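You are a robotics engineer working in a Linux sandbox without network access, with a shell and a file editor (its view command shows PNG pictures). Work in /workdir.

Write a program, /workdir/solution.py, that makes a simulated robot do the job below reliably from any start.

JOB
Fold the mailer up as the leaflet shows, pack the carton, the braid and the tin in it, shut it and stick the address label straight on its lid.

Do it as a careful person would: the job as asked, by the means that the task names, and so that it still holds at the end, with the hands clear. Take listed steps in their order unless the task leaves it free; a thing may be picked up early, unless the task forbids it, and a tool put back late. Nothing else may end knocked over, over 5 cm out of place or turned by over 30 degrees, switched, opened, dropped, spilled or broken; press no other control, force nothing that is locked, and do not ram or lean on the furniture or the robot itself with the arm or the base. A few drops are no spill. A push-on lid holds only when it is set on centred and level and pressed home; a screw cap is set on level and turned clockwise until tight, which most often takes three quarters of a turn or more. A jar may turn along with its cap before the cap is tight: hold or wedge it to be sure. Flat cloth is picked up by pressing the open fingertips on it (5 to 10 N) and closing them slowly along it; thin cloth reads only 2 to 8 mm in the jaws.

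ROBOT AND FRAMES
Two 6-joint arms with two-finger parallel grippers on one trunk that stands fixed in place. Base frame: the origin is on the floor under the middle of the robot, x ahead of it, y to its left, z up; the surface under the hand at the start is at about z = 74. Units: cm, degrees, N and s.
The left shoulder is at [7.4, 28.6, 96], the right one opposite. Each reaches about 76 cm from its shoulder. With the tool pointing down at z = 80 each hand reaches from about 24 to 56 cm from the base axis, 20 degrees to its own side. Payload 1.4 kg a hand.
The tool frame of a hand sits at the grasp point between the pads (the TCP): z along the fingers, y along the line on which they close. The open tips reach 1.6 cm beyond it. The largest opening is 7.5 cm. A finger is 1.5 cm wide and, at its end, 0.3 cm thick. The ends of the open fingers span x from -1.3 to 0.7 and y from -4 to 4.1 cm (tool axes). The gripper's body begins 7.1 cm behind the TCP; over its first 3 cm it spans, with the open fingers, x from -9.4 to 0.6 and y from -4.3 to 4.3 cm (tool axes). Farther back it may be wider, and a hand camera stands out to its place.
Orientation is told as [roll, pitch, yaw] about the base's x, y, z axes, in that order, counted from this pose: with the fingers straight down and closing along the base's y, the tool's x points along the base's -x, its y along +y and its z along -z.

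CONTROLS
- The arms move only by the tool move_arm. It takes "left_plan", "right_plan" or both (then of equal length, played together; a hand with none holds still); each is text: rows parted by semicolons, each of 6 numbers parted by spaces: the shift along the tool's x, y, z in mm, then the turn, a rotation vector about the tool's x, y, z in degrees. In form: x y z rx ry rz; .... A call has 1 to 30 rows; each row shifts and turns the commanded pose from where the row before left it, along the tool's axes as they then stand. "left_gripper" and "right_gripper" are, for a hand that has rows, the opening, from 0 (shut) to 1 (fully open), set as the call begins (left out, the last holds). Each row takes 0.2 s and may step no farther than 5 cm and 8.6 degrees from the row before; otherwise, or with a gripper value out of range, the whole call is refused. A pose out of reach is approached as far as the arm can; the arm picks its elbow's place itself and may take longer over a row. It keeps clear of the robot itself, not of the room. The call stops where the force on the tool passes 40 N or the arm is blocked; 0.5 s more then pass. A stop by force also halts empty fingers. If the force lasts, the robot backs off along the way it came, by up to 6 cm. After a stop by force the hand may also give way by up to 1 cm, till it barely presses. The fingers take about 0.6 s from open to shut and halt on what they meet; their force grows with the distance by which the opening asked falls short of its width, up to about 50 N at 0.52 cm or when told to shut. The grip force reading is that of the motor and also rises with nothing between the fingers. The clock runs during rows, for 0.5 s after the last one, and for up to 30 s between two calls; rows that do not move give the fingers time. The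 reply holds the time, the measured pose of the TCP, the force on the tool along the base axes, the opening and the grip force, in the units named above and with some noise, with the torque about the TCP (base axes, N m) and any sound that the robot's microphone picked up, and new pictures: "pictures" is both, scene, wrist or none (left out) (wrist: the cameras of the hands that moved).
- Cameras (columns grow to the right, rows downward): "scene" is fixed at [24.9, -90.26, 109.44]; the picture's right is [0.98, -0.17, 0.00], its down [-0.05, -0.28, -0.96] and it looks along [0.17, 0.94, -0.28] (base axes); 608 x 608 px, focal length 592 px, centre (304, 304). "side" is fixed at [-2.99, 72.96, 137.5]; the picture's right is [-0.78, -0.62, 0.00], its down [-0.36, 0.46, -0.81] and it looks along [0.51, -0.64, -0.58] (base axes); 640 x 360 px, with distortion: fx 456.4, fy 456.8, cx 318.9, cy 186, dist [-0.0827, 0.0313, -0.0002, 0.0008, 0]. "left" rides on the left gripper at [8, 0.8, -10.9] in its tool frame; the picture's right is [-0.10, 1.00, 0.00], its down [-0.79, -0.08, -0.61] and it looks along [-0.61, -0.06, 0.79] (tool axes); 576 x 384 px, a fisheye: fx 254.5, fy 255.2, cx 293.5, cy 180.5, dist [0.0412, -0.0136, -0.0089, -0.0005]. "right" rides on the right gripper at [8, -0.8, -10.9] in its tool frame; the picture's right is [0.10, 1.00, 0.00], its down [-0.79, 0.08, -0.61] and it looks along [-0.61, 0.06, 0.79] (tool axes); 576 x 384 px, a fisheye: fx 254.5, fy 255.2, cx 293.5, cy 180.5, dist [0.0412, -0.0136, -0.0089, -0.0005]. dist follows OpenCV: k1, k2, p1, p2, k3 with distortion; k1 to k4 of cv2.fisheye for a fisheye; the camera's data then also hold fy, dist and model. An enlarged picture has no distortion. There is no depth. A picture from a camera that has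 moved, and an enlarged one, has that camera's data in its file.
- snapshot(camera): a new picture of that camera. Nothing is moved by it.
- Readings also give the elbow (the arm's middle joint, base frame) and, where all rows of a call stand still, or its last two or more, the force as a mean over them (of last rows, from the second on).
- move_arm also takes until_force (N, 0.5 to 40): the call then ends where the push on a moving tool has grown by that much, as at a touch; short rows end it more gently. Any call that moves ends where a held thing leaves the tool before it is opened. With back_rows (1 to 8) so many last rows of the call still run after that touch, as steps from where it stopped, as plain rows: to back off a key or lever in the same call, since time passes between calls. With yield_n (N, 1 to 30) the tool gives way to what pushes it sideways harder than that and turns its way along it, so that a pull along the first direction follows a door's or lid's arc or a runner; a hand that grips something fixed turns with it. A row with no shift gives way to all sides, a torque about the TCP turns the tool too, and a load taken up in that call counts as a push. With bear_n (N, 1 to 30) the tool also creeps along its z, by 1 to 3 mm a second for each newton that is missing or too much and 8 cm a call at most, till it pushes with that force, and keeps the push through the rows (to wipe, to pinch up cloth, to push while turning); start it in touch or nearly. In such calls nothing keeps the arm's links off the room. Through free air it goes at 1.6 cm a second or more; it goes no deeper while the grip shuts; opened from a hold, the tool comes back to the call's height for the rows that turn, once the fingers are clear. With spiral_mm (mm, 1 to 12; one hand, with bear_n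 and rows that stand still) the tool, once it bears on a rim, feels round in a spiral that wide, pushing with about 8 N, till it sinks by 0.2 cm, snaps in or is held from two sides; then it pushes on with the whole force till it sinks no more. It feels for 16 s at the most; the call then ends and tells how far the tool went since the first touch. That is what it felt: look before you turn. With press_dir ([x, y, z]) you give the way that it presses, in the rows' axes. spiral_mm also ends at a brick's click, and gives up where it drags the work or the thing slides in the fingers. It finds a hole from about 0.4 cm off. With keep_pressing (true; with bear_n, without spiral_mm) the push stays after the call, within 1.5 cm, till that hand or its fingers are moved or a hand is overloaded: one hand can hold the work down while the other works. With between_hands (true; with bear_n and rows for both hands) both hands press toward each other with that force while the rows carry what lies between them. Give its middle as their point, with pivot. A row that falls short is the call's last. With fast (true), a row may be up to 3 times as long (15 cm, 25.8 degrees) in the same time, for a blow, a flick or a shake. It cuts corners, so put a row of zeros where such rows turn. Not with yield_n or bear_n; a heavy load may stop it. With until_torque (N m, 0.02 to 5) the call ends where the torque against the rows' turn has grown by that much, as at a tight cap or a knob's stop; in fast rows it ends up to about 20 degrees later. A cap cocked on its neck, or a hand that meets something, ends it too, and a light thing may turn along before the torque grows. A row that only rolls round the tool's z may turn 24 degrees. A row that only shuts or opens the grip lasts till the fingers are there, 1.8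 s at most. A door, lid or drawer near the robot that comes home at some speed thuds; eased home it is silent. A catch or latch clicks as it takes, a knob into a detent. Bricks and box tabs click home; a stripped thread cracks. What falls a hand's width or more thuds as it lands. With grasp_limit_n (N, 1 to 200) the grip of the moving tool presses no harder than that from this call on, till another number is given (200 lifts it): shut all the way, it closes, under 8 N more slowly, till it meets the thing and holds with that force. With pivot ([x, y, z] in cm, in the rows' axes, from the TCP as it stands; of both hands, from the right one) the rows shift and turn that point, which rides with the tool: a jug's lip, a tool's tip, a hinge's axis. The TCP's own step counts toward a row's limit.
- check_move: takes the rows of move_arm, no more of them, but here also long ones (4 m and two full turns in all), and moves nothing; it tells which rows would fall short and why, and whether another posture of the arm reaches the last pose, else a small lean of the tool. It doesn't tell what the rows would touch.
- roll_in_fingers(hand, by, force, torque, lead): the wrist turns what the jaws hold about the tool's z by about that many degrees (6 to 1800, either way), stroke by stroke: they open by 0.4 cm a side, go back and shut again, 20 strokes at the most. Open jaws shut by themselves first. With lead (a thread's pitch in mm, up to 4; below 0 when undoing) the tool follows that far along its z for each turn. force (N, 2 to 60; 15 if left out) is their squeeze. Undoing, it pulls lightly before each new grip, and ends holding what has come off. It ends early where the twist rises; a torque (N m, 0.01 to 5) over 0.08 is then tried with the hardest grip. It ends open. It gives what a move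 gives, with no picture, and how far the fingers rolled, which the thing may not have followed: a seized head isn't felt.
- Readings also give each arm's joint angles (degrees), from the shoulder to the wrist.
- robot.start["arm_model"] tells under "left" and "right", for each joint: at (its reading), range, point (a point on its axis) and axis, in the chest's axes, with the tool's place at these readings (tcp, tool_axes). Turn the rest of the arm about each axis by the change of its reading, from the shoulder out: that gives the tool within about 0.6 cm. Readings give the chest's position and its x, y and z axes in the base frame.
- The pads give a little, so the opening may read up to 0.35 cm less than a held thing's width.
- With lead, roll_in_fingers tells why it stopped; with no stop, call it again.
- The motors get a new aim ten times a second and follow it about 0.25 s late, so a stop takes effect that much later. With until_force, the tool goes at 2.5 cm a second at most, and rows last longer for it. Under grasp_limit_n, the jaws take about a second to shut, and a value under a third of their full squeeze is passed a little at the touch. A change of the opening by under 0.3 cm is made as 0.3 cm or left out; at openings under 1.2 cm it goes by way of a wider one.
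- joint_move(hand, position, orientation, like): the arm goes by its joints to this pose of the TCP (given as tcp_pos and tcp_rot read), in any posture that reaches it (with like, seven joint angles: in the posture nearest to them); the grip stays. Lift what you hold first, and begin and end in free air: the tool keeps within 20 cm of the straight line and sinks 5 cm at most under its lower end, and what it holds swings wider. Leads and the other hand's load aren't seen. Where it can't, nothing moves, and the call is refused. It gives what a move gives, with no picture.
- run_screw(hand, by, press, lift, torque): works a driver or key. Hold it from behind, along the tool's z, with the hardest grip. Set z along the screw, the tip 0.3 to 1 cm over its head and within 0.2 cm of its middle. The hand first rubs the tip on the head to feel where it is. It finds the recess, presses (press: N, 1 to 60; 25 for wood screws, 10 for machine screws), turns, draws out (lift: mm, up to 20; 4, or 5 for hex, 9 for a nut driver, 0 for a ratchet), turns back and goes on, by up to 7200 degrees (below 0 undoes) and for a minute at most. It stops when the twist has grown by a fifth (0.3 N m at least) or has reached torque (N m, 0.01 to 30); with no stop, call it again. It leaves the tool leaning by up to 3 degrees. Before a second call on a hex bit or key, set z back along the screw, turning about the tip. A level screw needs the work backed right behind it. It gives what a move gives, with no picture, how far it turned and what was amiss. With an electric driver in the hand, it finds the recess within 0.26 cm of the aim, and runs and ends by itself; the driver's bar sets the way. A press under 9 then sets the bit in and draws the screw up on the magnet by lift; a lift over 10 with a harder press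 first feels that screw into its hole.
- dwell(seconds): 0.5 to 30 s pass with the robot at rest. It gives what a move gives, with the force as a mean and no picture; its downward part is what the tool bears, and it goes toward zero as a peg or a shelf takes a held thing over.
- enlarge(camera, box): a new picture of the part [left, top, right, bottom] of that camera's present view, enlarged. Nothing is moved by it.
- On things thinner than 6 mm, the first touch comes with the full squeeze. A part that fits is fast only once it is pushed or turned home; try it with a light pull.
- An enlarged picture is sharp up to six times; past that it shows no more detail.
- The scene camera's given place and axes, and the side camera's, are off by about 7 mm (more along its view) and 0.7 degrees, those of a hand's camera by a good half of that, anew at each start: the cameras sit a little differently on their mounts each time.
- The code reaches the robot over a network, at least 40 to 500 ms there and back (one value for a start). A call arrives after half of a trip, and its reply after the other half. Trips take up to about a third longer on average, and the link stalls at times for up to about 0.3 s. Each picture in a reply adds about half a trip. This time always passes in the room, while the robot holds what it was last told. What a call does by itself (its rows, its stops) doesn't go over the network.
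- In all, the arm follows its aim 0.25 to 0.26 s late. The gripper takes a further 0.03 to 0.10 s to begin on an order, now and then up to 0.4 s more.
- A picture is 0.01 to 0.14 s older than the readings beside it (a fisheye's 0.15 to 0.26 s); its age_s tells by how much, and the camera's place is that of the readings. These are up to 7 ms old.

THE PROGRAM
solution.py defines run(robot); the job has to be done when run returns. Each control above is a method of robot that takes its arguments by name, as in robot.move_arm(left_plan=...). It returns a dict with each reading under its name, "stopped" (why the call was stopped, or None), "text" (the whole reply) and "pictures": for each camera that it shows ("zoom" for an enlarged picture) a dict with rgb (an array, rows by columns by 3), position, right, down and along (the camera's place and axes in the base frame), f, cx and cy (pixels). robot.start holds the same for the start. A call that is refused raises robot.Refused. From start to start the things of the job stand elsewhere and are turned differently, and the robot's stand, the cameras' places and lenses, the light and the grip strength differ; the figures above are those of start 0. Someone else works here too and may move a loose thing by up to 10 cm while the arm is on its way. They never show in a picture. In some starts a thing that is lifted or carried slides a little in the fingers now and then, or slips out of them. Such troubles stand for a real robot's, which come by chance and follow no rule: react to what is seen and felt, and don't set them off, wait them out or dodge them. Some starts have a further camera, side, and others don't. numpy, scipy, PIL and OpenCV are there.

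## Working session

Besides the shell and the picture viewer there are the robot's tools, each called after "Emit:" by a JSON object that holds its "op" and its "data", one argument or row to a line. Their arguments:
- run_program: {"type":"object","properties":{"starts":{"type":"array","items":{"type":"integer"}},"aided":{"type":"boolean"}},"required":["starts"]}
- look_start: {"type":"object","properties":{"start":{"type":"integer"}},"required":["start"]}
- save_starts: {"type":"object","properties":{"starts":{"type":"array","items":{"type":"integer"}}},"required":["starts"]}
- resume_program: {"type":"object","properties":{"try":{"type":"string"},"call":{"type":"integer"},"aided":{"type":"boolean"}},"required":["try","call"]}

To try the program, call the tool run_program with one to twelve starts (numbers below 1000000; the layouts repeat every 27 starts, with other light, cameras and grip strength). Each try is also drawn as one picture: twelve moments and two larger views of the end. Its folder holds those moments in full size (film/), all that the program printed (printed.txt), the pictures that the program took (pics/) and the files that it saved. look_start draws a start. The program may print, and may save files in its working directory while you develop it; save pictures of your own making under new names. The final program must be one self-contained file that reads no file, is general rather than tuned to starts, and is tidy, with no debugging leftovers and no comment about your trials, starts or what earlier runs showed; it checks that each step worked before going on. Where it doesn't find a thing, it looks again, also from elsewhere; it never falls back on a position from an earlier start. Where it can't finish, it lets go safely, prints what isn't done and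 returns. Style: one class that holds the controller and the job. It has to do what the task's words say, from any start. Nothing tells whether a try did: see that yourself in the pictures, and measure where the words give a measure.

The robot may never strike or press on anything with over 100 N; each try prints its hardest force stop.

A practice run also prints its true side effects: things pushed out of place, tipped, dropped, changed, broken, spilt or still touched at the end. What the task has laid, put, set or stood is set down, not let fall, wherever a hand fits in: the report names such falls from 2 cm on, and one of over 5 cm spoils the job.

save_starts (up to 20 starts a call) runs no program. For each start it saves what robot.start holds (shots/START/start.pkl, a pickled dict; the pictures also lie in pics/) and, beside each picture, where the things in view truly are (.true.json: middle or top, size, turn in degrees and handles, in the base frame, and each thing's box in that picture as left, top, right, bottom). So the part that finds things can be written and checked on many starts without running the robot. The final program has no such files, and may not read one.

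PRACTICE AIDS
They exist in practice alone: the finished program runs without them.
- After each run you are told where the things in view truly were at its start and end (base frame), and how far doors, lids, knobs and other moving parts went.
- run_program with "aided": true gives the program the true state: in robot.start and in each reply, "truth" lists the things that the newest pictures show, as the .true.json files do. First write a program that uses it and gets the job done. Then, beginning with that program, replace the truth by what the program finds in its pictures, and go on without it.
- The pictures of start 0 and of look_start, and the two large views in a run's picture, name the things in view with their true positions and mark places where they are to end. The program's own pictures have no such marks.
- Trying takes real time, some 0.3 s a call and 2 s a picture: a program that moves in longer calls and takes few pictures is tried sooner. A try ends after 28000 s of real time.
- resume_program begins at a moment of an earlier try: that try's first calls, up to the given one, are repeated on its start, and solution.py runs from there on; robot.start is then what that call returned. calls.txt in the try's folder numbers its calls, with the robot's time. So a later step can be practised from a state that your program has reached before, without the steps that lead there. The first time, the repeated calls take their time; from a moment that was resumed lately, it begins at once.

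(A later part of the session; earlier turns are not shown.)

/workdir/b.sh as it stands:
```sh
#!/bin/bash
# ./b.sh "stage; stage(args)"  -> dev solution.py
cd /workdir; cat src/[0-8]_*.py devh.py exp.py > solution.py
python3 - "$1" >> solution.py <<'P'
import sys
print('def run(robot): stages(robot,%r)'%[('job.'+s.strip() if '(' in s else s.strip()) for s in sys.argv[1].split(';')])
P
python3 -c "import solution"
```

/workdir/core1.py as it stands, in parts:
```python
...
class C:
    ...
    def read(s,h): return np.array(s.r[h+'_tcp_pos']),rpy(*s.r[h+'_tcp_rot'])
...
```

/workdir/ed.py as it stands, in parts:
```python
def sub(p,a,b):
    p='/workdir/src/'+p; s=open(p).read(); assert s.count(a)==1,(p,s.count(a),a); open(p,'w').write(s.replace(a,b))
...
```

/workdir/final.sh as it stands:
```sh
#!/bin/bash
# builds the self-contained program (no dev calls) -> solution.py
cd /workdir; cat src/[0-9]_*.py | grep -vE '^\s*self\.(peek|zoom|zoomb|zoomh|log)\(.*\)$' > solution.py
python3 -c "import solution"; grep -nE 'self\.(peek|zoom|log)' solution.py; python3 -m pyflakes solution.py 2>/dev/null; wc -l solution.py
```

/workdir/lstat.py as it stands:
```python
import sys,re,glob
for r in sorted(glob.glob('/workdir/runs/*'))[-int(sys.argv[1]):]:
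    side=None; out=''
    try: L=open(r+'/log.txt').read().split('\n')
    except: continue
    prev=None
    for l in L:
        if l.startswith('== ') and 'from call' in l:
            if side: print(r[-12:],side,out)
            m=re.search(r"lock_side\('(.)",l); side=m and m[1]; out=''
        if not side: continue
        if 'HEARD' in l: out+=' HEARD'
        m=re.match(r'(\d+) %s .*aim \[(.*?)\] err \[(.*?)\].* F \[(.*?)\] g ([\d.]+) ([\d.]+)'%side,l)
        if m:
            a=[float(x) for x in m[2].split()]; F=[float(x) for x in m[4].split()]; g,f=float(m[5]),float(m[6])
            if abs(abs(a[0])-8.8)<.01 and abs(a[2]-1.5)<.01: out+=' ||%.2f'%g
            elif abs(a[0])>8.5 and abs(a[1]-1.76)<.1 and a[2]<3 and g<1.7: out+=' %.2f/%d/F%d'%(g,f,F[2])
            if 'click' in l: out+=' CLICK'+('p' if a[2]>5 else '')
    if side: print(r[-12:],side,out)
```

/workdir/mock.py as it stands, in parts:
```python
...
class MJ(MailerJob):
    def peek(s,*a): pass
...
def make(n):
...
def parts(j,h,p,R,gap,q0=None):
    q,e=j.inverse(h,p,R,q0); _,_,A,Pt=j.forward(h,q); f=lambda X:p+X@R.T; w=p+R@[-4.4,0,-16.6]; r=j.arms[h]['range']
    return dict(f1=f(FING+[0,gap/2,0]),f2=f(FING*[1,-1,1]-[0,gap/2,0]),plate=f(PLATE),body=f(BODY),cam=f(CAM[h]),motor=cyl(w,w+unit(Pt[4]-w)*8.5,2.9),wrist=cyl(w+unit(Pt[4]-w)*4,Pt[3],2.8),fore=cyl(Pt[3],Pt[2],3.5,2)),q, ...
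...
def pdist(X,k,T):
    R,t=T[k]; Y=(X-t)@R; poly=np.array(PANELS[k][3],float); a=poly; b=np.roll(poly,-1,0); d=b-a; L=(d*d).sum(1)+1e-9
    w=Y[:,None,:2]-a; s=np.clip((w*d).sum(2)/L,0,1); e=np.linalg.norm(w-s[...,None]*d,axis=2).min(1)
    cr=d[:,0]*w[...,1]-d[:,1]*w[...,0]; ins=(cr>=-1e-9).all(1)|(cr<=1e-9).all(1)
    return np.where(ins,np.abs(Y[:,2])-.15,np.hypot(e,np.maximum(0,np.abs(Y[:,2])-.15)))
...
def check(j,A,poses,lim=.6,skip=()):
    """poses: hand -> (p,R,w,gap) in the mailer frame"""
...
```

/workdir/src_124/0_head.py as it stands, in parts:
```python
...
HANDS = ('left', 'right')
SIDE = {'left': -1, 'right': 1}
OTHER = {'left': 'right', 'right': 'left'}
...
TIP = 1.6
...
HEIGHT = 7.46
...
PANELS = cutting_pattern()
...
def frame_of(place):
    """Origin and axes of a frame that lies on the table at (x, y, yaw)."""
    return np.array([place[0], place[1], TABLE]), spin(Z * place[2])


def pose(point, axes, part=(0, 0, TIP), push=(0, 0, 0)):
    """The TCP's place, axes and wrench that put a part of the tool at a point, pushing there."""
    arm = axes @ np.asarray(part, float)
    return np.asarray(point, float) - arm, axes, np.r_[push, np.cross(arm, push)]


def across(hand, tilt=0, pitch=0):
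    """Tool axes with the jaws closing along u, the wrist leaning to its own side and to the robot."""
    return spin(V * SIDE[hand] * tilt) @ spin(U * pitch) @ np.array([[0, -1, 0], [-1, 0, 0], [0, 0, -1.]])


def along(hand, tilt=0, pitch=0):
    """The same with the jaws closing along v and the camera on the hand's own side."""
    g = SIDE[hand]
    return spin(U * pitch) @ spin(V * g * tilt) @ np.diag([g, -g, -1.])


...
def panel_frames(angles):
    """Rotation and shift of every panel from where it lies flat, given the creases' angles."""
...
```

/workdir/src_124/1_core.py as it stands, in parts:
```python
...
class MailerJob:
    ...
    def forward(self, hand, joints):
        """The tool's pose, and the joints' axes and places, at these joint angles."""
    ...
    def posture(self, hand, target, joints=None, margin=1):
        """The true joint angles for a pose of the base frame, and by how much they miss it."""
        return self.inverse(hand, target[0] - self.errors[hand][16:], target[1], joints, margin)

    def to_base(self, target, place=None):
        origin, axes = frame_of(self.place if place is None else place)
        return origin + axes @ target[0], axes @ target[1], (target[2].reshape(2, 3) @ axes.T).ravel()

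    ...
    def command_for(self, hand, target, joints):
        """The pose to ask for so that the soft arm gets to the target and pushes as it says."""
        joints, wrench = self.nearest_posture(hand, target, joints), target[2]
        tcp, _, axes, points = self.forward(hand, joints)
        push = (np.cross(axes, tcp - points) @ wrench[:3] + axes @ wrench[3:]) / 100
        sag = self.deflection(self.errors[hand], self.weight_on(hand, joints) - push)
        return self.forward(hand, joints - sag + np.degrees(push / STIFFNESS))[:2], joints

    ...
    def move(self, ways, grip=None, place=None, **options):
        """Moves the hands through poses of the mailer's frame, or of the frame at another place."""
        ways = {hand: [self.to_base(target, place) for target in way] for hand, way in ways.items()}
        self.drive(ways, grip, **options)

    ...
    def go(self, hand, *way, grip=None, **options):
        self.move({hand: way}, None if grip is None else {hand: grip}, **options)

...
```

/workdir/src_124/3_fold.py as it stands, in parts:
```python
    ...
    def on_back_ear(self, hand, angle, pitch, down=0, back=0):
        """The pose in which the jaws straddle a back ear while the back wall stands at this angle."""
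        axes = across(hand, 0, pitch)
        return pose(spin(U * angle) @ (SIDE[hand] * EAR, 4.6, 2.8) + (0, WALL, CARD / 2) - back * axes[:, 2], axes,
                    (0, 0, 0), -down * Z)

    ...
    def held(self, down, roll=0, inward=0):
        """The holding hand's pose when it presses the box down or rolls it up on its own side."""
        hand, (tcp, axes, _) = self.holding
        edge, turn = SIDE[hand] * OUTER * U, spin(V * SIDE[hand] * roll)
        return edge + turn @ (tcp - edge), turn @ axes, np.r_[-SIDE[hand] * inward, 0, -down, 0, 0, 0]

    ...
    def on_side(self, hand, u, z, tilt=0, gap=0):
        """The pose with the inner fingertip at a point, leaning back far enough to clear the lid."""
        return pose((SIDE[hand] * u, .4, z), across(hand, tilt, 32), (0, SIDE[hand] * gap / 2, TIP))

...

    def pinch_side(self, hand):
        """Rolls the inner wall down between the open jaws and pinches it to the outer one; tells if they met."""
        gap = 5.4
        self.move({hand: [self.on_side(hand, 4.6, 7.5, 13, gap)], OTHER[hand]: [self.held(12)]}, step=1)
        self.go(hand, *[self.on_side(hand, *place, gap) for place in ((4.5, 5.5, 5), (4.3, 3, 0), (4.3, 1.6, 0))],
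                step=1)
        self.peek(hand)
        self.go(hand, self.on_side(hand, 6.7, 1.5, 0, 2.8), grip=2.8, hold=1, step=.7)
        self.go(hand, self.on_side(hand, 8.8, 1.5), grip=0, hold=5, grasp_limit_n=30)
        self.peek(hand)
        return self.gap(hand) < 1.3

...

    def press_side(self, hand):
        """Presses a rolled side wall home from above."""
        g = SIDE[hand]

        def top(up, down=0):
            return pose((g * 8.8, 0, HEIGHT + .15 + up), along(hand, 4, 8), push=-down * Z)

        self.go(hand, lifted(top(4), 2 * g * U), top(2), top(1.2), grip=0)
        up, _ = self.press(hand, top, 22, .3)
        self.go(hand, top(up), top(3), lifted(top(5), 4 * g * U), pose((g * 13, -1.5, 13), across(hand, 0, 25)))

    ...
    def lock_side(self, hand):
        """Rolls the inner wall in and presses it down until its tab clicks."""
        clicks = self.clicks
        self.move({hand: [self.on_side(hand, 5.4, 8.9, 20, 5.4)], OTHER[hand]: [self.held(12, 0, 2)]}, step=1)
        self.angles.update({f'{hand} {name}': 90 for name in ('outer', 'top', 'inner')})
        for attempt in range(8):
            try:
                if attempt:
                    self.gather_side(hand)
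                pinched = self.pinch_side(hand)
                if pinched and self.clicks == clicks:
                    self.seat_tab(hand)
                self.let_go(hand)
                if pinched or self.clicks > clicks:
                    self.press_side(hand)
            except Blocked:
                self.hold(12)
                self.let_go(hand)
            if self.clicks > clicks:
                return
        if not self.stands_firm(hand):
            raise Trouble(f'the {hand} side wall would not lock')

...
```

```bash
cd /workdir && export OMP_NUM_THREADS=1 OPENBLAS_NUM_THREADS=1; sed -n 1,22p mock.py; sed -n 56,65p mock.py; sed -n 105,150p mock.py; cat > hh.py <<'EOF'
from mock import *
j=make(4)
def side(h, u, z, tilt=0, gap=0, pitch=32, v=.4): return pose((SIDE[h] * u, v, z), across(h, tilt, pitch), (0, SIDE[h] * gap / 2, TIP))
def B(t, place):
    o, A = frame_of(place); return o + A @ t[0], A @ t[1]
def segd(a,b,c,d):
    s=np.linspace(0,1,60)[:,None]; X=a+(b-a)*s; Y=c+(d-c)*s; return np.linalg.norm(X[:,None]-Y[None],axis=2).min()
def t(place,lim,hp=32,hv=.4,ht=0,mp=32,mt=0,z=1.6):
    L=B(side('left',lim+.3,z,mt,5.4,mp),place); R=B(side('right',9,3,ht,0,hp,hv),place)
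    PL,ql,_=parts(j,'left',*L,5.4); PR,qr,_=parts(j,'right',*R,.9)
    ds=sorted((cKDTree(PL[a]).query(PR[b])[0].min(),a,b) for a in PL for b in PR)[:3]
    A=j.forward('left',ql)[3]; Bb=j.forward('right',qr)[3]
    print(place,hp,hv,ht,mp,mt,[(round(d,1),a,b) for d,a,b in ds], np.round([np.linalg.norm(A[k]-Bb[k]) for k in (3,4,5)],1))
P=(38.5,0,-83)
t(P,1.8);t((38.5,0,-90),3);t((41,0,-90),2.6);t((44,0,-90),2.2);t((38.5,6,-83),3);t(P,-.2,hp=20);t(P,1,hp=26);t(P,2.6,hp=38);t(P,1.4,hp=44);t(P,.2,mt=6);t(P,-.2,ht=6);t(P,3,hv=-2)
EOF
python3 hh.py
```

```text
"""kinematic mock: catches python errors and unreachable poses"""
from dv import truth
import pickle,sys
exec(open('solution.py').read())
class Mock:
    Refused=RuntimeError
    def __init__(s,st): s.start=st; s.r={k:v for k,v in st.items() if k not in('pictures','arm_model')}; s.t=0; s.trace=[]
    def move_arm(s,**k):
        for h in HANDS:
            if h+'_gripper' in k: assert 0<=k[h+'_gripper']<=1; s.r[h+'_finger_gap']=k[h+'_gripper']*7.5
        P={}
        for h in HANDS:
            p=np.array(s.r[h+'_tcp_pos']); R=Rotation.from_euler('xyz',s.r[h+'_tcp_rot'],degrees=True).as_matrix()*[-1,1,-1]; P[h]=[(p,R)]
            if h+'_plan' not in k: continue
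            rows=np.array([r.split() for r in k[h+'_plan'].split(';')],float); n=len(rows); q=np.array(s.r[h+'_joint angles'])[JOINTS]
            assert n<=30 and np.linalg.norm(rows[:,:3],axis=1).max()<=50 and np.linalg.norm(rows[:,3:],axis=1).max()<=8.6,rows
            for r in rows: p=p+R@r[:3]/10; R=R@spin(r[3:]); P[h].append((p,R)); q=s.job.inverse(h,p,R,q)[0]
            s.r[h+'_tcp_pos']=list(p); s.r[h+'_tcp_rot']=list(Rotation.from_matrix(R*[-1,1,-1]).as_euler('xyz',degrees=True)); s.r[h+'_joint angles']=list(np.insert(q,2,0))
        s.t+=.2*n+.5; s.r['t']=round(s.t,1); s.r['text']=''; s.trace.append((P,{h:s.r[h+'_finger_gap'] for h in HANDS},s.job.place.copy(),dict(s.job.angles),([f'{f.name}:{f.lineno}' for f in traceback.extract_stack() if f.filename=='<string>' and f.name not in('go','move','work','<module>','drive')][-1:] or [''])[0])); return dict(s.r)
    def dwell(s,**k): return dict(s.r)
for _n in dir(Dev):
    if _n[0]=='x': setattr(MailerJob,_n,getattr(Dev,_n))
def make(n):
    st=pickle.load(open(f'shots/{n}/start.pkl','rb')); r=Mock(st); j=MJ(r); r.job=j; T=truth(n); m=T['mailer']; l=T['address label']; tr=T.get('order tray')
    if tr is None:
        cs=np.array([T[k]['centre'] for k in ('carton','braid','tin') if k in T]); d=cs[0]-cs[-1]; tr=dict(centre=cs.mean(0),yaw=np.degrees(np.arctan2(d[1],d[0]))+90)
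    j.tray=rect(tr['centre'],(15,27),tr['yaw']); j.feeder=rect(l['centre']+spin(Z*l['yaw'])@[0,4.05,0],(12,11.8),l['yaw']); j.place=np.array([*m['centre'][:2],m['yaw']]); j.T=T
    for h in HANDS:
        p,R,_=j.to_base(pose((SIDE[h]*20,33,21),across(h)),(0,0,-90)); r.r[h+'_tcp_pos']=list(p); r.r[h+'_tcp_rot']=[0,0,0]; r.r[h+'_joint angles']=list(np.insert(j.inverse(h,p,R)[0],2,0))
    j.reply=dict(r.r); j.command={h:j.reading(h) for h in HANDS}; j.aim={h:j.where(h) for h in HANDS}; return j

from scipy.spatial import cKDTree
def audit(j,lim=1.5,every=3):
    """worst clearances of the moves since the last audit"""
    worst={}; qs={h:None for h in HANDS}
    for (P,gap,place,A,ci) in j.robot.trace:
        n=max(map(len,P.values()))
        for k in sorted(set(list(range(1,n,every))+[n-1])):
            H={h:parts(j,h,*P[h][min(k,len(P[h])-1)],gap[h],qs[h]) for h in HANDS}; qs={h:H[h][1] for h in HANDS}
            rs=room(j,H)
            if A.get('left outer') and not any(x in ci for x in('shift_box','turn_box','shut_lid')):
                T=panel_frames(A); o,B=frame_of(place)
                for h in HANDS:
                    for n2,X in H[h][0].items():
                        X=(X-o)@B; X=X[(np.abs(X[:,0])<17)&(np.abs(X[:,1])<8)&(X[:,2]<27)]
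                        if len(X) and not(n2 in('f1','f2') and any(x in ci for x in('lid','wing','label','let_go','set_box'))):
                            rs+=[('box',pdist(X,k2,T).min()+1,h[0]+n2+'-'+k2) for k2 in PANELS]
            for w,d,n_ in rs:
                if w=='tray' and n_ in('rf1','rf2') and 'pick_good' in ci or w=='feeder' and n_ in('lf1','lf2') and 'pick_label' in ci: continue
                if d<worst.get(w,(lim,))[0]: worst[w]=(d,n_,ci)
    j.robot.trace=[]; return ' '.join(f'{w}:{d:.1f}({n}@{c})' for w,(d,n,c) in worst.items())
def check(j,A,poses,lim=.6,skip=()):
    """poses: hand -> (p,R,w,gap) in the mailer frame"""
    T=panel_frames(A); o,B=frame_of(j.place); H={h:parts(j,h,*j.to_base(ps[:3])[:2],ps[3]) for h,ps in poses.items()}
    out=[f'{w}:{d:.1f}({n})' for w,d,n in room(j,H) if d<1.5]
    for h in H:
        for n,X in H[h][0].items():
            for k in PANELS:
                d=pdist((X-o)@B,k,T).min()
                if d<lim and k not in skip: out.append(f'{h[0]}.{n}-{k} {d:.1f}')
    return ', '.join(out)
def draw(j,A,poses,s=7):
    T=panel_frames(A); ims=[]; o_,B=frame_of(j.place)
    X={h:(np.vstack(list(parts(j,h,*j.to_base(ps[:3])[:2],ps[3])[0].values()))-o_)@B for h,ps in poses.items()}
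    for M,o in (([[1,0,0],[0,0,-1]],(200,300)),([[0,1,0],[0,0,-1]],(200,300)),([[1,0,0],[0,-1,0]],(200,190))):
        im=np.full((330,400,3),255,np.uint8); pr=lambda Y:np.int32(Y@np.array(M).T*s+o)
        for h,Y in X.items():
            q=pr(Y); q=q[(q[:,0]>=0)&(q[:,0]<400)&(q[:,1]>=0)&(q[:,1]<330)]; im[q[:,1],q[:,0]]=(200,0,0) if h=='left' else (0,130,0)
        for k in PANELS: R,t=T[k]; cv2.polylines(im,[pr(np.c_[PANELS[k][3],np.zeros(len(PANELS[k][3]))]@R.T+t)],True,(0,90,220))
        ims.append(im)
    cv2.imwrite('/workdir/v/m.png',np.hstack(ims))
def dry(args):
    n,names=args; j=make(n); o=f'{n}'
    for name in names:
        quiet=name.startswith('-'); name=name.lstrip('-')
        try: exec('j.'+name+('' if '(' in name else '()'))
        except Trouble as e: o+=f' [{name}] '+str(e)+' '+' '.join(f'{f.name}:{f.lineno}' for f in traceback.extract_tb(e.__traceback__)[2:]); break
        if name=='square_up': o+=f' {j.place}'Traceback (most recent call last):
  File "/workdir/hh.py", line 1, in <module>
    from mock import *
  File "/workdir/mock.py", line 21, in <module>
    for _n in dir(Dev):
                  ^^^
NameError: name 'Dev' is not defined
```

```bash
cd /workdir && export OMP_NUM_THREADS=1 OPENBLAS_NUM_THREADS=1; ./b.sh "$(cat stages1.txt)"; python3 hh.py; sed -n 150,170p mock.py; ./final.sh
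```

```text
(38.5, 0, -83) 32 0.4 0 32 0 [(np.float64(1.1), 'motor', 'motor'), (np.float64(1.8), 'motor', 'wrist'), (np.float64(3.5), 'motor', 'body')] [17.7  9.4 13.9]
(38.5, 0, -90) 32 0.4 0 32 0 [(np.float64(1.2), 'motor', 'motor'), (np.float64(3.6), 'motor', 'wrist'), (np.float64(3.9), 'wrist', 'motor')] [19.1 10.5 15.1]
(41, 0, -90) 32 0.4 0 32 0 [(np.float64(1.1), 'motor', 'motor'), (np.float64(3.6), 'motor', 'wrist'), (np.float64(4.0), 'wrist', 'motor')] [18.6 10.4 14.7]
(44, 0, -90) 32 0.4 0 32 0 [(np.float64(1.2), 'motor', 'motor'), (np.float64(3.5), 'motor', 'wrist'), (np.float64(4.1), 'wrist', 'motor')] [18.1 10.2 14.3]
(38.5, 6, -83) 32 0.4 0 32 0 [(np.float64(1.3), 'motor', 'motor'), (np.float64(3.6), 'motor', 'wrist'), (np.float64(4.2), 'wrist', 'motor')] [19.1 10.6 15.1]
(38.5, 0, -83) 20 0.4 0 32 0 [(np.float64(0.8), 'motor', 'motor'), (np.float64(0.8), 'motor', 'body'), (np.float64(1.6), 'motor', 'wrist')] [15.4  9.  12.4]
(38.5, 0, -83) 26 0.4 0 32 0 [(np.float64(1.0), 'motor', 'motor'), (np.float64(1.3), 'motor', 'wrist'), (np.float64(2.0), 'motor', 'body')] [16.6  9.1 13.2]
(38.5, 0, -83) 38 0.4 0 32 0 [(np.float64(1.2), 'motor', 'motor'), (np.float64(3.7), 'motor', 'wrist'), (np.float64(3.8), 'wrist', 'motor')] [19.1 10.3 14.7]
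(38.5, 0, -83) 44 0.4 0 32 0 [(np.float64(0.2), 'motor', 'motor'), (np.float64(2.4), 'wrist', 'motor'), (np.float64(3.4), 'motor', 'plate')] [19.   9.5 13.7]
(38.5, 0, -83) 32 0.4 0 32 6 [(np.float64(1.4), 'motor', 'motor'), (np.float64(2.2), 'motor', 'wrist'), (np.float64(3.7), 'f2', 'plate')] [18.3  9.8 13.8]
(38.5, 0, -83) 32 0.4 6 32 0 [(np.float64(1.1), 'motor', 'motor'), (np.float64(1.7), 'motor', 'wrist'), (np.float64(3.1), 'motor', 'body')] [17.5  9.4 13.4]
(38.5, 0, -83) 32 -2 0 32 0 [(np.float64(1.2), 'motor', 'motor'), (np.float64(3.9), 'wrist', 'motor'), (np.float64(4.1), 'motor', 'wrist')] [19.3 10.7 15.3]
        if name=='square_up': o+=f' {j.place}'
        if quiet: j.robot.trace=[]
        else: a=audit(j); o+=f' [{name[:22]}] '+a if a else ''
    return o+getattr(j,'note','')+f' t={j.robot.t:.0f}'
if __name__=='__main__':
    from multiprocessing import Pool
    ns=eval(sys.argv[2]) if len(sys.argv)>2 else range(27)
    for o in Pool(2).map(dry,[(n,[x.strip() for x in sys.argv[1].split(';')]) for n in ns]): print(o)
1900 solution.py
```

```bash
cd /workdir && export OMP_NUM_THREADS=1 OPENBLAS_NUM_THREADS=1; ./b.sh "$(cat stages1.txt)"; cat > hh2.py <<'EOF'
from mock import *
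names=[x.strip() for x in open('stages1.txt').read().split(';')][1:]
if len(sys.argv)>2: names=names[:int(sys.argv[2])]
W={}
for n in eval(sys.argv[1]):
    j=make(n)
    for name in names:
        try: exec('j.'+name+('' if '(' in name else '()'))
        except Exception as e: print(n,name,repr(e)); break
        qs={h:None for h in HANDS}
        for (P,gap,place,A,ci) in j.robot.trace:
            m=max(map(len,P.values()))
            for k in sorted(set(list(range(1,m,2))+[m-1])):
                ps={h:P[h][min(k,len(P[h])-1)] for h in HANDS}
                if np.linalg.norm(ps['left'][0]-ps['right'][0])>32: continue
                H={h:parts(j,h,*ps[h],gap[h],qs[h]) for h in HANDS}; qs={h:H[h][1] for h in HANDS}
                X,Y=[np.vstack(list(H[h][0].values())) for h in HANDS]; d,i=cKDTree(X).query(Y,distance_upper_bound=5); k2=d.argmin()
                if d[k2]<5:
                    nm=lambda h,i:list(H[h][0])[np.searchsorted(np.cumsum([len(x) for x in H[h][0].values()]),i,'right')]
                    key=(name,ci); v=(round(d[k2]-1.15,1),nm('left',i[k2])+'-'+nm('right',k2),n)
                    W[key]=min(W.get(key,(9,)),v)
        j.robot.trace=[]
for k,v in W.items():
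    if v[0]<3: print(k,v)
EOF
time python3 hh2.py "[4,0,1,7,15,20]"; ./final.sh
```

```text
('square_up', 'square_up:1110') (np.float64(2.5), 'motor-motor', 4)
('stand_front_wall', 'bite:1147') (np.float64(2.9), 'cam-f2', 0)
('stand_front_wall', 'bite:1148') (np.float64(1.5), 'plate-f2', 0)
('stand_front_wall', 'bite:1149') (np.float64(-0.2), 'plate-f1', 0)
('stand_front_wall', 'bite:1153') (np.float64(1.2), 'plate-f2', 0)
('stand_front_wall', 'warily:860') (np.float64(1.2), 'cam-f2', 0)
('stand_front_wall', 'park:1192') (np.float64(2.8), 'cam-f2', 0)
("lock_side('right')", 'pinch_side:1359') (np.float64(1.0), 'motor-motor', 20)
("lock_side('right')", 'pinch_side:1362') (np.float64(1.7), 'motor-motor', 15)
("lock_side('right')", 'press_side:1392') (np.float64(1.4), 'motor-plate', 1)
("lock_side('right')", 'press_side:1393') (np.float64(1.6), 'motor-plate', 1)
("lock_side('right')", 'press_side:1394') (np.float64(1.0), 'motor-plate', 1)
('change_hands', 'let_go:1324') (np.float64(2.8), 'motor-motor', 20)
('change_hands', 'let_go:1325') (np.float64(2.8), 'motor-motor', 20)
("lock_side('left')", 'pinch_side:1359') (np.float64(0.6), 'motor-motor', 0)
("lock_side('left')", 'pinch_side:1362') (np.float64(1.2), 'motor-motor', 0)
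("lock_side('left')", 'pinch_side:1363') (np.float64(2.6), 'motor-motor', 0)
("lock_side('left')", 'let_go:1324') (np.float64(2.6), 'motor-motor', 0)
("lock_side('left')", 'let_go:1325') (np.float64(2.6), 'motor-motor', 0)
("lock_side('left')", 'press_side:1392') (np.float64(1.3), 'plate-motor', 15)
("lock_side('left')", 'press_side:1393') (np.float64(0.6), 'motor-motor', 7)
("lock_side('left')", 'press_side:1394') (np.float64(0.7), 'motor-motor', 7)
('fold_tuck', 'fold_tuck:1699') (np.float64(2.7), 'f1-f1', 7)
('fold_tuck', 'fold_tuck:1701') (np.float64(-0.1), 'f1-f1', 7)
('fold_tuck', 'fold_tuck:1706') (np.float64(-0.4), 'f1-f2', 1)
('stick_label', 'lay_label:1824') (np.float64(1.6), 'plate-f1', 0)
('stick_label', 'lay_label:1834') (np.float64(0.9), 'plate-plate', 0)
('stick_label', 'lay_label:1835') (np.float64(0.9), 'plate-plate', 1)
1900 solution.py
real	0m53.057s
user	0m52.048s
sys	0m0.371s
```

```bash
cd /workdir && export OMP_NUM_THREADS=1 OPENBLAS_NUM_THREADS=1; python3 lstat.py 14 2>/dev/null | tail -24; ./b.sh "$(cat stages1.txt)"; cat > hh.py <<'EOF'
from mock import *
j=make(4)
def side(h, u, z, tilt=0, gap=0, pitch=32, v=.4,push=(0,0,0)): return pose((SIDE[h] * u, v, z), across(h, tilt, pitch), (0, SIDE[h] * gap / 2, TIP),push)
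A={'front':90,'back':90,'left outer':90,'right outer':90,'left top':90,'right top':90,'left inner':90,'right inner':90,'left front ear':90,'right front ear':90,'left back ear':90,'right back ear':90}
T=panel_frames(A)
def cmd(h,t):
    t=j.to_base(t); q=j.posture(h,t)[0]; return j.command_for(h,t,q)[0]
def m(h,t,gap,hold):
    P=parts(j,h,*cmd(h,t),gap)[0]; H=parts(j,OTHER[h],*cmd(OTHER[h],hold),.9)[0]
    d=cKDTree(np.vstack(list(P.values()))).query(np.vstack(list(H.values())))[0].min()-1.15
    o,B=frame_of(j.place); X=(np.vstack([x for k,x in parts(j,h,*j.to_base(t)[:2],gap)[0].items() if k not in('f1','f2')])-o)@B
    return d,min(pdist(X,k,T).min() for k in PANELS)
places=[(38.5,y,a) for y in (-6,0,6) for a in (-97,-90,-83)]+[(42,0,-90)]
def over(name,f):
    out=[]
    for h in ('left','right'):
        r=[]
        for p in places:
            j.place=np.array(p,float)
            if h=='left': t=side('right',9,3); hold=(t[0],t[1],np.r_[0,0,-12,0,0,0.])
            else: t=j.on_back_ear('left',87,45); hold=(t[0],t[1],np.r_[0,0,-12,0,0,0.])
            r.append(m(h,*f(h),hold))
        out.append(np.round(np.min(r,0),1))
    print(name,out)
for tilt in (0,4,7,10): over(f'descent {tilt}',lambda h:(side(h,4.3,1.6,tilt,5.4),5.4))
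for tilt in (0,2,5): over(f'close {tilt}',lambda h:(side(h,6.7,1.5,tilt,2.8),2.8))
for tilt,pitch,v in ((4,8,0),(7,8,0),(10,8,0),(4,4,0),(4,0,0),(7,4,0),(4,8,1),(4,14,0)):
    over(f'press {tilt} {pitch} {v}',lambda h:(pose((SIDE[h]*8.8,v,HEIGHT+.15),along(h,tilt,pitch),push=-22*Z),0))
EOF
python3 hh.py; ./final.sh
```

```text
24_start1046 r  ||0.87 0.94/29/F19 CLICK
24_start1046 l  ||0.87 0.95/27/F15 CLICK
24_start1048 r  ||0.87 0.92/36/F16 CLICK
24_start1048 l  ||0.87 CLICK
24_start1049 r  ||0.87 0.92/31/F19 CLICK
24_start1049 l  ||0.87 0.95/28/F14 CLICK
24_start1050 r  ||0.86 0.97/29/F16 CLICK
24_start1050 l  ||0.86 0.94/28/F14 CLICK
24_start1051 r  ||0.86 0.94/32/F20 CLICK
24_start1051 l  ||1.01 CLICK
24_start1052 r  ||0.88 0.95/29/F12 CLICK
24_start1052 l  ||0.88 0.97/28/F22 CLICK
26_start1057 r  ||0.87 CLICK
26_start1057 l  ||0.87 0.93/30/F17 CLICK
descent 0 [array([0.6, 0.3]), array([1.1, 0.3])]
descent 4 [array([2. , 0.1]), array([2.4, 0.1])]
descent 7 [array([ 3.1, -0.1]), array([ 3.5, -0.1])]
descent 10 [array([ 4.2, -0. ]), array([ 4.5, -0. ])]
close 0 [array([1.8, 0.2]), array([2.2, 0.2])]
close 2 [array([2.5, 0.2]), array([2.9, 0.2])]
close 5 [array([3.6, 0. ]), array([4., 0.])]
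press 4 8 0 [array([0.2, 0.3]), array([1. , 0.3])]
press 7 8 0 [array([1.4, 0.6]), array([2. , 0.6])]
press 10 8 0 [array([2.5, 0.8]), array([3.1, 0.8])]
press 4 4 0 [array([ 0.9, -0.1]), array([ 2. , -0.1])]
press 4 0 0 [array([ 1.9, -0.1]), array([ 2.1, -0.1])]
press 7 4 0 [array([1.8, 0.1]), array([2.5, 0.1])]
press 4 8 1 [array([0.7, 0.1]), array([1.7, 0.1])]
press 4 14 0 [array([0. , 1.5]), array([0.6, 1.5])]
1900 solution.py
```

```bash
cd /workdir && export OMP_NUM_THREADS=1 OPENBLAS_NUM_THREADS=1; python3 - <<'EOF'
from ed import *
sub('3_fold.py', '''    def pinch_side(self, hand):
        """Rolls the inner wall down between the open jaws and pinches it to the outer one; tells if they met."""
        gap = 5.4
        self.move({hand: [self.on_side(hand, 4.6, 7.5, 13, gap)], OTHER[hand]: [self.held(12)]}, step=1)
        self.go(hand, *[self.on_side(hand, *place, gap) for place in ((4.5, 5.5, 5), (4.3, 3, 0), (4.3, 1.6, 0))],
                step=1)
        self.peek(hand)
        self.go(hand, self.on_side(hand, 6.7, 1.5, 0, 2.8), grip=2.8, hold=1, step=.7)
''', '''    def pinch_side(self, hand, lean):
        """Rolls the inner wall down between the open jaws and pinches it to the outer one; tells if they met."""
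        gap, down = 5.4, ((4.5, 5.5, 3 + lean), (4.3, 3, lean), (4.3, 1.6 + lean / 25, lean))
        self.move({hand: [self.on_side(hand, 4.6, 7.5, 13, gap)], OTHER[hand]: [self.held(12)]}, step=1)
        self.go(hand, *[self.on_side(hand, *place, gap) for place in down], step=1)
        self.peek(hand)
        self.go(hand, self.on_side(hand, 6.7, 1.55, lean - 2, 2.8), grip=2.8, hold=1, step=.7)
''')
sub('3_fold.py', '''    def press_side(self, hand):''', '''    def press_side(self, hand, lean):''')
sub('3_fold.py', '''pose((g * 8.8, 0, HEIGHT + .15 + up), along(hand, 4, 8), push=-down * Z)''', '''pose((g * 8.7, 0, HEIGHT + .2 + up), along(hand, 3 + lean, 8), push=-down * Z)''')
sub('3_fold.py', '''        """Rolls the inner wall in and presses it down until its tab clicks."""
        clicks = self.clicks
''', '''        """Rolls the inner wall in and presses it down until its tab clicks; the hand leans clear of the other arm."""
        clicks, lean = self.clicks, 4
''')
sub('3_fold.py', 'pinched = self.pinch_side(hand)', 'pinched = self.pinch_side(hand, lean)')
sub('3_fold.py', '''                    self.press_side(hand)
            except Blocked:
''', '''                    self.press_side(hand, lean)
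            except Blocked:
                lean = min(10, lean + 3 * ('other arm' in self.reply['text']))
''')
EOF
awk 'length>120' src/*.py; grep -n "press_side\|pinch_side" src/*.py; ./b.sh "$(cat stages1.txt)"; cat >> hh.py <<'EOF'
j.place=np.array([38.5,0,-90.])
for tilt in (0,4,7,10): print(tilt, check(j,A,{'left':side('left',4.3,1.6+tilt/25,tilt,5.4)+(5.4,)}))
EOF
sed -i 's/^for tilt.*over(/#&/; s/^    over(/#&/; s/^for tilt,pitch/#&/' hh.py; python3 hh.py; python3 hh2.py "[4,0,1,7,15,20]" 12 | grep lock; ./final.sh; sed -n '/def press(/,/def pin(/p' src/1_core.py; sed -n '/def make_room_for_lid/,/def crease/p' src/5_lid.py
```

```text
src/3_fold.py:228:    def pinch_side(self, hand, lean):
src/3_fold.py:257:    def press_side(self, hand, lean):
src/3_fold.py:289:                pinched = self.pinch_side(hand, lean)
src/3_fold.py:294:                    self.press_side(hand, lean)
0 l.f1-left front ear 0.5, l.f1-left back ear 0.5, l.f1-left outer 0.2, l.f1-left top 0.4, l.f1-left wing 0.4, l.f2-lid 0.4, l.plate-left outer 0.5, l.plate-left top 0.3, l.plate-left inner 0.5
4 l.f1-left front ear 0.5, l.f1-left back ear 0.5, l.f1-left outer 0.2, l.f1-left wing 0.4, l.f2-lid 0.4, l.plate-left outer 0.3, l.plate-left top 0.1, l.plate-left inner 0.3
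7 l.f1-left front ear 0.5, l.f1-left back ear 0.5, l.f1-left outer 0.1, l.f1-left wing 0.4, l.f2-lid 0.4, l.plate-left front ear 0.5, l.plate-left outer 0.3, l.plate-left top 0.1, l.plate-left inner 0.2
10 l.f1-base 0.5, l.f1-left front ear 0.5, l.f1-left back ear 0.5, l.f1-left outer 0.1, l.f1-left wing 0.4, l.f2-lid 0.4, l.plate-left front ear 0.4, l.plate-left outer 0.1, l.plate-left top -0.1, l.plate-left inner 0.2
("lock_side('right')", 'pinch_side:1359') (np.float64(2.5), 'motor-motor', 15)
("lock_side('right')", 'pinch_side:1361') (np.float64(2.7), 'motor-motor', 15)
("lock_side('right')", 'press_side:1391') (np.float64(1.7), 'motor-plate', 1)
("lock_side('right')", 'press_side:1392') (np.float64(1.8), 'motor-plate', 1)
("lock_side('right')", 'press_side:1393') (np.float64(1.4), 'motor-plate', 1)
("lock_side('left')", 'pinch_side:1359') (np.float64(2.0), 'motor-motor', 0)
("lock_side('left')", 'pinch_side:1361') (np.float64(2.2), 'motor-motor', 0)
("lock_side('left')", 'pinch_side:1362') (np.float64(2.6), 'motor-motor', 0)
("lock_side('left')", 'let_go:1324') (np.float64(2.6), 'motor-motor', 0)
("lock_side('left')", 'let_go:1325') (np.float64(2.6), 'motor-motor', 0)
("lock_side('left')", 'press_side:1391') (np.float64(1.6), 'plate-motor', 1)
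("lock_side('left')", 'press_side:1392') (np.float64(1.4), 'motor-motor', 7)
("lock_side('left')", 'press_side:1393') (np.float64(1.4), 'plate-motor', 1)
1900 solution.py
    def press(self, hand, at, force, up=.6):
        """Feels its way down onto something and bears on it, at(height, push) being the pose; gives both."""
        push = 0
        for _ in range(10):
            self.go(hand, at(up, push), step=.5)
            felt = self.reply[f'{hand}_force'][2]
            if push and (abs(felt - force) < 4 or felt < force and up <= -1.2):
                break
            if push or felt > 6 or up < -.4:
                up, push = max(-1.2, up + (felt - 2 - 1.4 * push) / 24), (force - 2) / 1.4
            else:
                up -= .3
        return up, push

    def pin(self, hand, u, v, tilt=25, force=21, above=9):
    def make_room_for_lid(self):
        """Brings the box to where the hands best reach the hardest poses of shutting it."""
        poses = [(hand, self.by_wing(hand, -25, 0, up)) for hand in HANDS for up in (0, 4.3)]
        poses += [('left', self.pinch_lid('left', out, lid=lid)) for out, lid in ((0, 0), (0, 60), (5, 60))]
        poses += [('right', target) for target in (self.on_tuck(0, off=3), self.on_tuck(70), self.on_tuck(125, 60))]
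        self.look(HANDS, ['lid'])
        self.move_box(grid(range(-13, 18, 2), range(-6, 7, 2)) @ [1, 1j], poses)

    def take_by_lid(self):
        """The left hand comes down over the lid's side and pinches it."""
        self.go('left', lifted(self.pinch_lid('left', 4.5, 4.5), -7 * V), self.pinch_lid('left', 4, 4.5), grip=5)
        self.go('left', self.pinch_lid('left', 2, 1.5), self.pinch_lid('left', .6), step=2)
        self.go('left', self.pinch_lid('left', .6), grip=0, hold=4, grasp_limit_n=200)
        if self.gap('left') < .08:
            raise Trouble('the lid was missed')
        self.go('left', self.pinch_lid('left', .6, 0, -4 * Z))

    def crease_wing(self, hand):
```

```bash
cd /workdir && export OMP_NUM_THREADS=1 OPENBLAS_NUM_THREADS=1; python3 - <<'EOF'
from ed import *
sub('3_fold.py', '(4.3, 1.6 + lean / 25, lean)', '(4.3, 1.6 + lean / 13, lean)')
sub('3_fold.py', 'self.on_side(hand, 6.7, 1.55, lean - 2, 2.8)', 'self.on_side(hand, 6.7, 1.4 + lean / 25, lean - 2, 2.8)')
EOF
./b.sh "$(sed 's/; pack;.*//' stages1.txt)"; tail -3 solution.py | cut -c1-300
```

```text
    job.robot.enlarge(camera=hand, box=[int(x - w), int(y - w), int(x + w), int(y + w)])
Dev.zoomh = zoomh
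def run(robot): stages(robot,['look_around', 'square_up', "job.crease_back_ear('right')", "job.crease_back_ear('left')", 'stand_front_wall', "job.crease_front_ear('left')", "job.crease_front_ear('right')", 'raise_back_wall', "job.roll_side('right')", "job.lock_side('right')", 'change_hands', "job.ro
```

Emit:
{"op": "resume_program", "data": {
  "try": "126_start1057",
  "call": 170,
  "aided": true
}}

```text
start 1057: the program ran to its end; ended at 420 s after 65 calls; force stops 0; side effects: parcel right side is still touched; parcel right inner is still touched; picture: runs/129_start1057/film.png
truly, at the start (base frame, cm): mailer middle [48.9, 12.1, 74.1], turned -124.0 degrees; carton middle [45.9, -29.4, 75.2], turned -97.0 degrees; mailer inside top [49.3, 11.9, 74.3], turned -124.0 degrees; braid middle [54.0, -30.8, 75.2], turned -104.0 degrees; tin middle [62.2, -32.2, 75.2], turned -92.0 degrees; address label middle [43.3, 39.3, 81.5], turned -79.0 degrees; label feeder middle [47.3, 40.0, 77.7], turned -79.0 degrees; mailer left front ear middle [48.0, 26.3, 74.1], turned to -0.0 degrees (shut 90.0, open 0.0); mailer front wall middle [41.6, 17.0, 74.1], turned to 0.0 degrees (shut 90.0, open 0.0); order tray middle [54.0, -30.8, 74.6], turned -100.0 degrees; mailer left wall top middle [58.3, 26.3, 74.1], turned to 0.0 degrees (shut 90.0, open 0.0); mailer left outer wall middle [56.1, 23.0, 74.1], turned to -0.0 degrees (shut 90.0, open 0.0); mailer left inner wall middle [60.5, 29.5, 74.1], turned to 0.0 degrees (shut 90.0, open 0.0); mailer right front ear middle [35.5, 7.5, 74.1], turned to -0.0 degrees (shut 90.0, open 0.0)
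truly, at the end (base frame, cm): mailer middle [38.9, 0.7, 74.2], turned -82.0 degrees; carton middle [45.9, -29.4, 75.2], turned -97.0 degrees; mailer inside top [39.3, 0.7, 74.4], turned -82.0 degrees; braid middle [54.0, -30.8, 75.2], turned -104.0 degrees; tin middle [62.2, -32.2, 75.2], turned -92.0 degrees; address label middle [43.3, 39.3, 81.5], turned -79.0 degrees; mailer right inner wall middle [40.1, -8.0, 77.8], turned to 85.5 degrees (shut 90.0, open 0.0); mailer right outer wall middle [40.1, -8.6, 77.8], turned to 89.7 degrees (shut 90.0, open 0.0); mailer right front ear middle [37.2, -8.7, 77.7], turned to 89.4 degrees (shut 90.0, open 0.0); mailer right wall top middle [40.1, -8.3, 81.4], turned to 94.9 degrees (shut 90.0, open 0.0); mailer right back ear middle [43.0, -7.9, 77.7], turned to 89.4 degrees (shut 90.0, open 0.0); mailer left lid wing middle [42.7, 12.1, 86.6], turned to 0.3 degrees (shut 90.0, open 0.0); mailer left wall top middle [37.7, 9.5, 81.6], turned to 93.1 degrees (shut 90.0, open 0.0); mailer front wall middle [33.7, -0.1, 77.9], turned to 89.0 degrees (shut 90.0, open 0.0); mailer right lid wing middle [45.7, -9.5, 86.3], turned to 0.1 degrees (shut 90.0, open 0.0); mailer back wall middle [44.0, 1.3, 77.9], turned to 88.9 degrees (shut 90.0, open 0.0)
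truly, parts that move: mailer left front ear turns from 90 (shut) to 0 (open) degrees: -0 at the start, -30.7 to 172 on the way, 89.5 at the end; mailer front wall turns from 90 (shut) to 0 (open) degrees: 0 at the start, 0 to 147.9 on the way, 89 at the end; mailer left wall top turns from 90 (shut) to 0 (open) degrees: 0 at the start, 0 to 99.2 on the way, 93.1 at the end; mailer left outer wall turns from 90 (shut) to 0 (open) degrees: -0 at the start, -0 to 90.4 on the way, 89.6 at the end; mailer left inner wall turns from 90 (shut) to 0 (open) degrees: 0 at the start, 0 to 110.4 on the way, 86.3 at the end; mailer right front ear turns from 90 (shut) to 0 (open) degrees: -0 at the start, -30.7 to 172 on the way, 89.4 at the end; mailer right inner wall turns from 90 (shut) to 0 (open) degrees: 0 at the start, 0 to 110.5 on the way, 85.5 at the end; mailer right outer wall turns from 90 (shut) to 0 (open) degrees: -0 at the start, -0 to 90.4 on the way, 89.7 at the end
```

```bash
cd /workdir; ./final.sh; python3 lstat.py 1; cut -c1-210 $(ls -d runs/* | tail -1)/log.txt | awk '/== lock_side/{p=1} /== change_hands/{p=0} p' | head -90
```

```text
1900 solution.py
29_start1057 r  ||0.87 0.93/27/F18 CLICK
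29_start1057 l  ||0.90 0.96/26/F14 CLICK
```

```bash
cd /workdir && cp -r src src_129; cut -c1-200 runs/129_start1057/log.txt | awk '/lock_side/{p=1} /change_hands/{p=0} p' | head -75; ./final.sh; python3 -m py_compile solution.py
```

```text
== job.lock_side('right') from call 170 real 0
171 r t 315.2 aim [7.94 0.4  7.98] err [0.27 0.09 0.17] rot [ 0.4 -0.1 -0.3] F [ 5. -3.  1.] g 5.43 0.0  
171 l t 315.2 aim [-8.09  3.32  3.76] err [-0.32  0.06  0.01] rot [1.2 0.1 1.1] F [-2. -2. 18.] g 0.21 53.5  
172 r t 316.3 aim [7.23 0.4  6.89] err [0.04 0.16 0.38] rot [ 0.8  0.3 -0.4] F [ 5. -5.  2.] g 5.43 0.1  
172 l t 316.3 aim [-8.09  3.32  3.76] err [-0.49  0.1  -0.05] rot [1.1 0.2 1.3] F [-1. -2. 19.] g 0.21 53.0  
173 r t 318.9 aim [6.99 0.4  1.72] err [-0.15  0.22  0.46] rot [ 0.8  0.9 -0.5] F [-0. -1.  3.] g 5.46 0.3  
   T 174 fw=87.0 lbe=90.4 lfe=94.3 rbe=91.2 rfe=93.9 riw=41.8 row=90.3 rwt=98.8 [[40.5, 4.7, 74.1], -92.0, 0]
175 r t 320.6 aim [8.1  0.4  1.51] err [-0.05  0.26  0.41] rot [ 0.9  0.3 -0.7] F [ 1. -1.  6.] g 2.88 5.4  
176 r t 322.9 aim [8.8 0.4 1.5] err [0.2  0.25 0.42] rot [ 0.8 -0.1 -0.7] F [ 2. -3.  2.] g 0.87 29.6  
   T 177 bw=88.7 lbe=90.5 lfe=94.3 rbe=89.5 rfe=89.5 riw=110.5 row=90.0 rwt=69.6 [[40.6, 4.7, 74.1], -92.0, 0]
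178 r t 324.9 aim [9.23 1.76 2.65] err [ 0.51 -0.65 -0.39] rot [-2.2 -0.4  0.2] F [-3. -1.  5.] g 2.04 3.3  
179 r t 325.8 aim [9.23 1.76 2.25] err [ 0.54 -0.65 -0.12] rot [-2.1 -0.5  0.4] F [-0. -6. 11.] g 2.04 3.9  
180 r t 327.6 aim [9.23 1.76 2.64] err [ 0.79 -0.89 -0.81] rot [-2.1 -0.7  0.7] F [-4. -5. 24.] g 1.98 1.4  
== press r 21 up 0.99 felt 24 in 2
181 r t 330.3 aim [9.23 1.76 2.64] err [ 0.31 -0.81 -0.97] rot [-2.1  1.  -0.1] F [-4. -2. 18.] g 0.93 27.0  click
182 r t 331.6 aim [9.23 1.76 2.74] err [ 0.33 -0.65 -0.95] rot [-1.5  0.8 -0.2] F [-7. -1. 14.] g 1.95 0.0  
183 r t 333.3 aim [9.23 1.76 2.65] err [ 0.21 -0.16 -0.1 ] rot [-0.5 -0.  -0.2] F [-0. -0. -2.] g 2.01 0.1  
184 r t 334.3 aim [9.23 1.76 2.65] err [ 0.19 -0.15 -0.08] rot [-0.4 -0.  -0.2] F [-1.  1. -3.] g 2.01 0.1  
185 r t 336.6 aim [ 9.23  0.26 11.15] err [ 0.22 -0.02 -0.07] rot [-0.3 -0.2  0.1] F [ 0.  0. -3.] g 3.03 0.0  
186 r t 340.4 aim [8.7  0.   8.86] err [0.19 0.1  0.25] rot [-0.1  0.  -0.1] F [ 1. -1.  1.] g 0.0 25.2  
187 r t 341.5 aim [8.7  0.   7.96] err [0.21 0.1  0.2 ] rot [-0.1 -0.1 -0.1] F [0. 0. 2.] g 0.0 25.5  
188 r t 342.4 aim [8.7  0.   7.66] err [0.21 0.08 0.25] rot [-0.1 -0.1 -0.1] F [ 1. -0.  2.] g 0.0 25.3  
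189 r t 343.4 aim [8.7  0.   7.36] err [0.16 0.07 0.31] rot [-0.1  0.  -0.1] F [-0. -0.  2.] g 0.0 25.4  
190 r t 344.3 aim [8.7  0.   7.06] err [0.21 0.1  0.55] rot [ 0.3 -0.3 -0.1] F [-2.  1.  9.] g 0.0 25.0  
191 r t 346.1 aim [8.7  0.   7.35] err [ 0.42 -0.19 -0.26] rot [ 0.1 -0.6 -0.2] F [ 1. -3. 26.] g 0.0 25.1  
== press r 22 up -0.31 felt 26 in 5
192 r t 351.2 aim [13.  -1.5 13. ] err [ 0.13 -0.03 -0.05] rot [-0.2 -0.2  0.3] F [-4.  4. -1.] g 0.0 25.9  
== job.lock_side('left') from call 212 real 124
213 l t 384.2 aim [-7.94  0.4   7.98] err [-0.12  0.48  0.39] rot [ 1.2 -0.4  0.2] F [-3. -1.  3.] g 5.4 0.0  
213 r t 384.2 aim [9.04 0.03 3.  ] err [-0.54  0.15 -0.04] rot [ 0.8  2.  -0.1] F [-0. -1. 17.] g 0.87 52.8  
214 l t 385.3 aim [-7.23  0.4   6.89] err [0.12 0.38 0.36] rot [ 0.8 -0.9  0.2] F [-3. -3.  1.] g 5.4 0.0  
214 r t 385.3 aim [9.04 0.03 3.  ] err [-0.31  0.11 -0.1 ] rot [ 0.7  1.5 -0.3] F [-2. -0. 18.] g 0.87 52.6  
215 l t 387.5 aim [-6.99  0.4   1.72] err [0.13 0.35 0.45] rot [ 0.6 -0.9  0.3] F [-0.  0.  3.] g 5.43 0.9  
   T 216 lbe=91.9 lfe=93.9 liw=42.9 low=90.3 lwt=99.2 rbe=89.4 rfe=89.4 riw=86.1 row=89.7 rwt=94.3 [[38.8, 0.8, 74.3], -83.0, 1]
217 l t 389.1 aim [-8.1   0.4   1.51] err [0.03 0.31 0.3 ] rot [ 0.6 -0.2  0.4] F [1. 1. 3.] g 2.85 9.9  
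218 l t 391.1 aim [-8.8  0.4  1.5] err [-0.12  0.29  0.27] rot [0.5 0.1 0.6] F [1. 1. 3.] g 0.9 17.1  
   T 219 lbe=89.5 lfe=89.5 liw=110.4 low=90.0 lwt=69.7 rbe=89.4 rfe=89.4 riw=86.0 row=89.7 rwt=94.4 [[38.8, 0.7, 74.2], -83.0, 1]
220 l t 393.1 aim [-9.15  1.76  2.65] err [-0.52 -0.31 -0.27] rot [-1.3  0.5 -0.2] F [ 4. -0.  3.] g 2.01 4.1  
221 l t 394.0 aim [-9.15  1.76  2.25] err [-0.54 -0.32  0.04] rot [-1.1  0.6 -0.3] F [ 1. -3. 12.] g 2.04 3.5  
222 l t 395.8 aim [-9.15  1.76  2.67] err [-0.85 -0.56 -0.6 ] rot [-1.   1.1 -0.4] F [ 3. -1. 20.] g 2.01 2.5  
== press l 21 up 1.02 felt 20 in 2
223 l t 398.5 aim [-9.15  1.76  2.67] err [-0.36 -0.47 -0.73] rot [-1.  -0.9 -0. ] F [ 2.  1. 14.] g 0.96 26.9  click
224 l t 399.8 aim [-9.15  1.76  2.77] err [-0.45 -0.47 -0.84] rot [-1.1 -0.7  0.1] F [ 7.  2. 10.] g 1.98 0.1  
225 l t 401.6 aim [-9.15  1.76  2.65] err [-0.08 -0.17 -0.12] rot [-0.8 -0.3  0.2] F [-0.  1. -1.] g 2.04 0.1  
226 l t 402.5 aim [-9.15  1.76  2.65] err [-0.08 -0.16 -0.11] rot [-0.8 -0.4  0.2] F [ 0.  0. -2.] g 2.04 0.0  
227 l t 404.6 aim [-9.15  0.26 11.15] err [-0.06  0.01  0.  ] rot [-0.3 -0.3 -0.2] F [-0.  2. -3.] g 2.94 0.1  
228 l t 408.3 aim [-8.7  -0.    8.86] err [-0.16  0.16  0.26] rot [ 0.1 -0.   0.1] F [ 0. -0.  2.] g 0.0 40.3  
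229 l t 409.5 aim [-8.7  -0.    7.96] err [-0.09  0.16  0.26] rot [ 0.1 -0.1  0.1] F [-1.  0.  2.] g 0.0 40.7  
230 l t 410.4 aim [-8.7  -0.    7.66] err [-0.18  0.14  0.19] rot [ 0.2 -0.1  0.1] F [2. 2. 2.] g 0.0 40.7  
231 l t 411.3 aim [-8.7  -0.    7.36] err [-0.22  0.15  0.32] rot [0.2 0.  0.2] F [-1. -3.  5.] g 0.0 41.0  
232 l t 412.3 aim [-8.7  -0.    7.06] err [-0.25  0.12  0.53] rot [0.2 0.1 0.2] F [ 0. -1.  9.] g 0.0 40.9  
233 l t 414.0 aim [-8.7  -0.    7.36] err [-0.48 -0.14 -0.14] rot [-0.1  0.5  0.2] F [ 0. -1. 26.] g 0.0 41.0  
== press l 22 up -0.30 felt 26 in 5
234 l t 419.1 aim [-13.   -1.5  13. ] err [0.01 0.15 0.04] rot [ 0.2 -0.2 -0.1] F [2. 3. 0.] g 0.0 40.5  
== end at call 235 real 196
1900 solution.py
```

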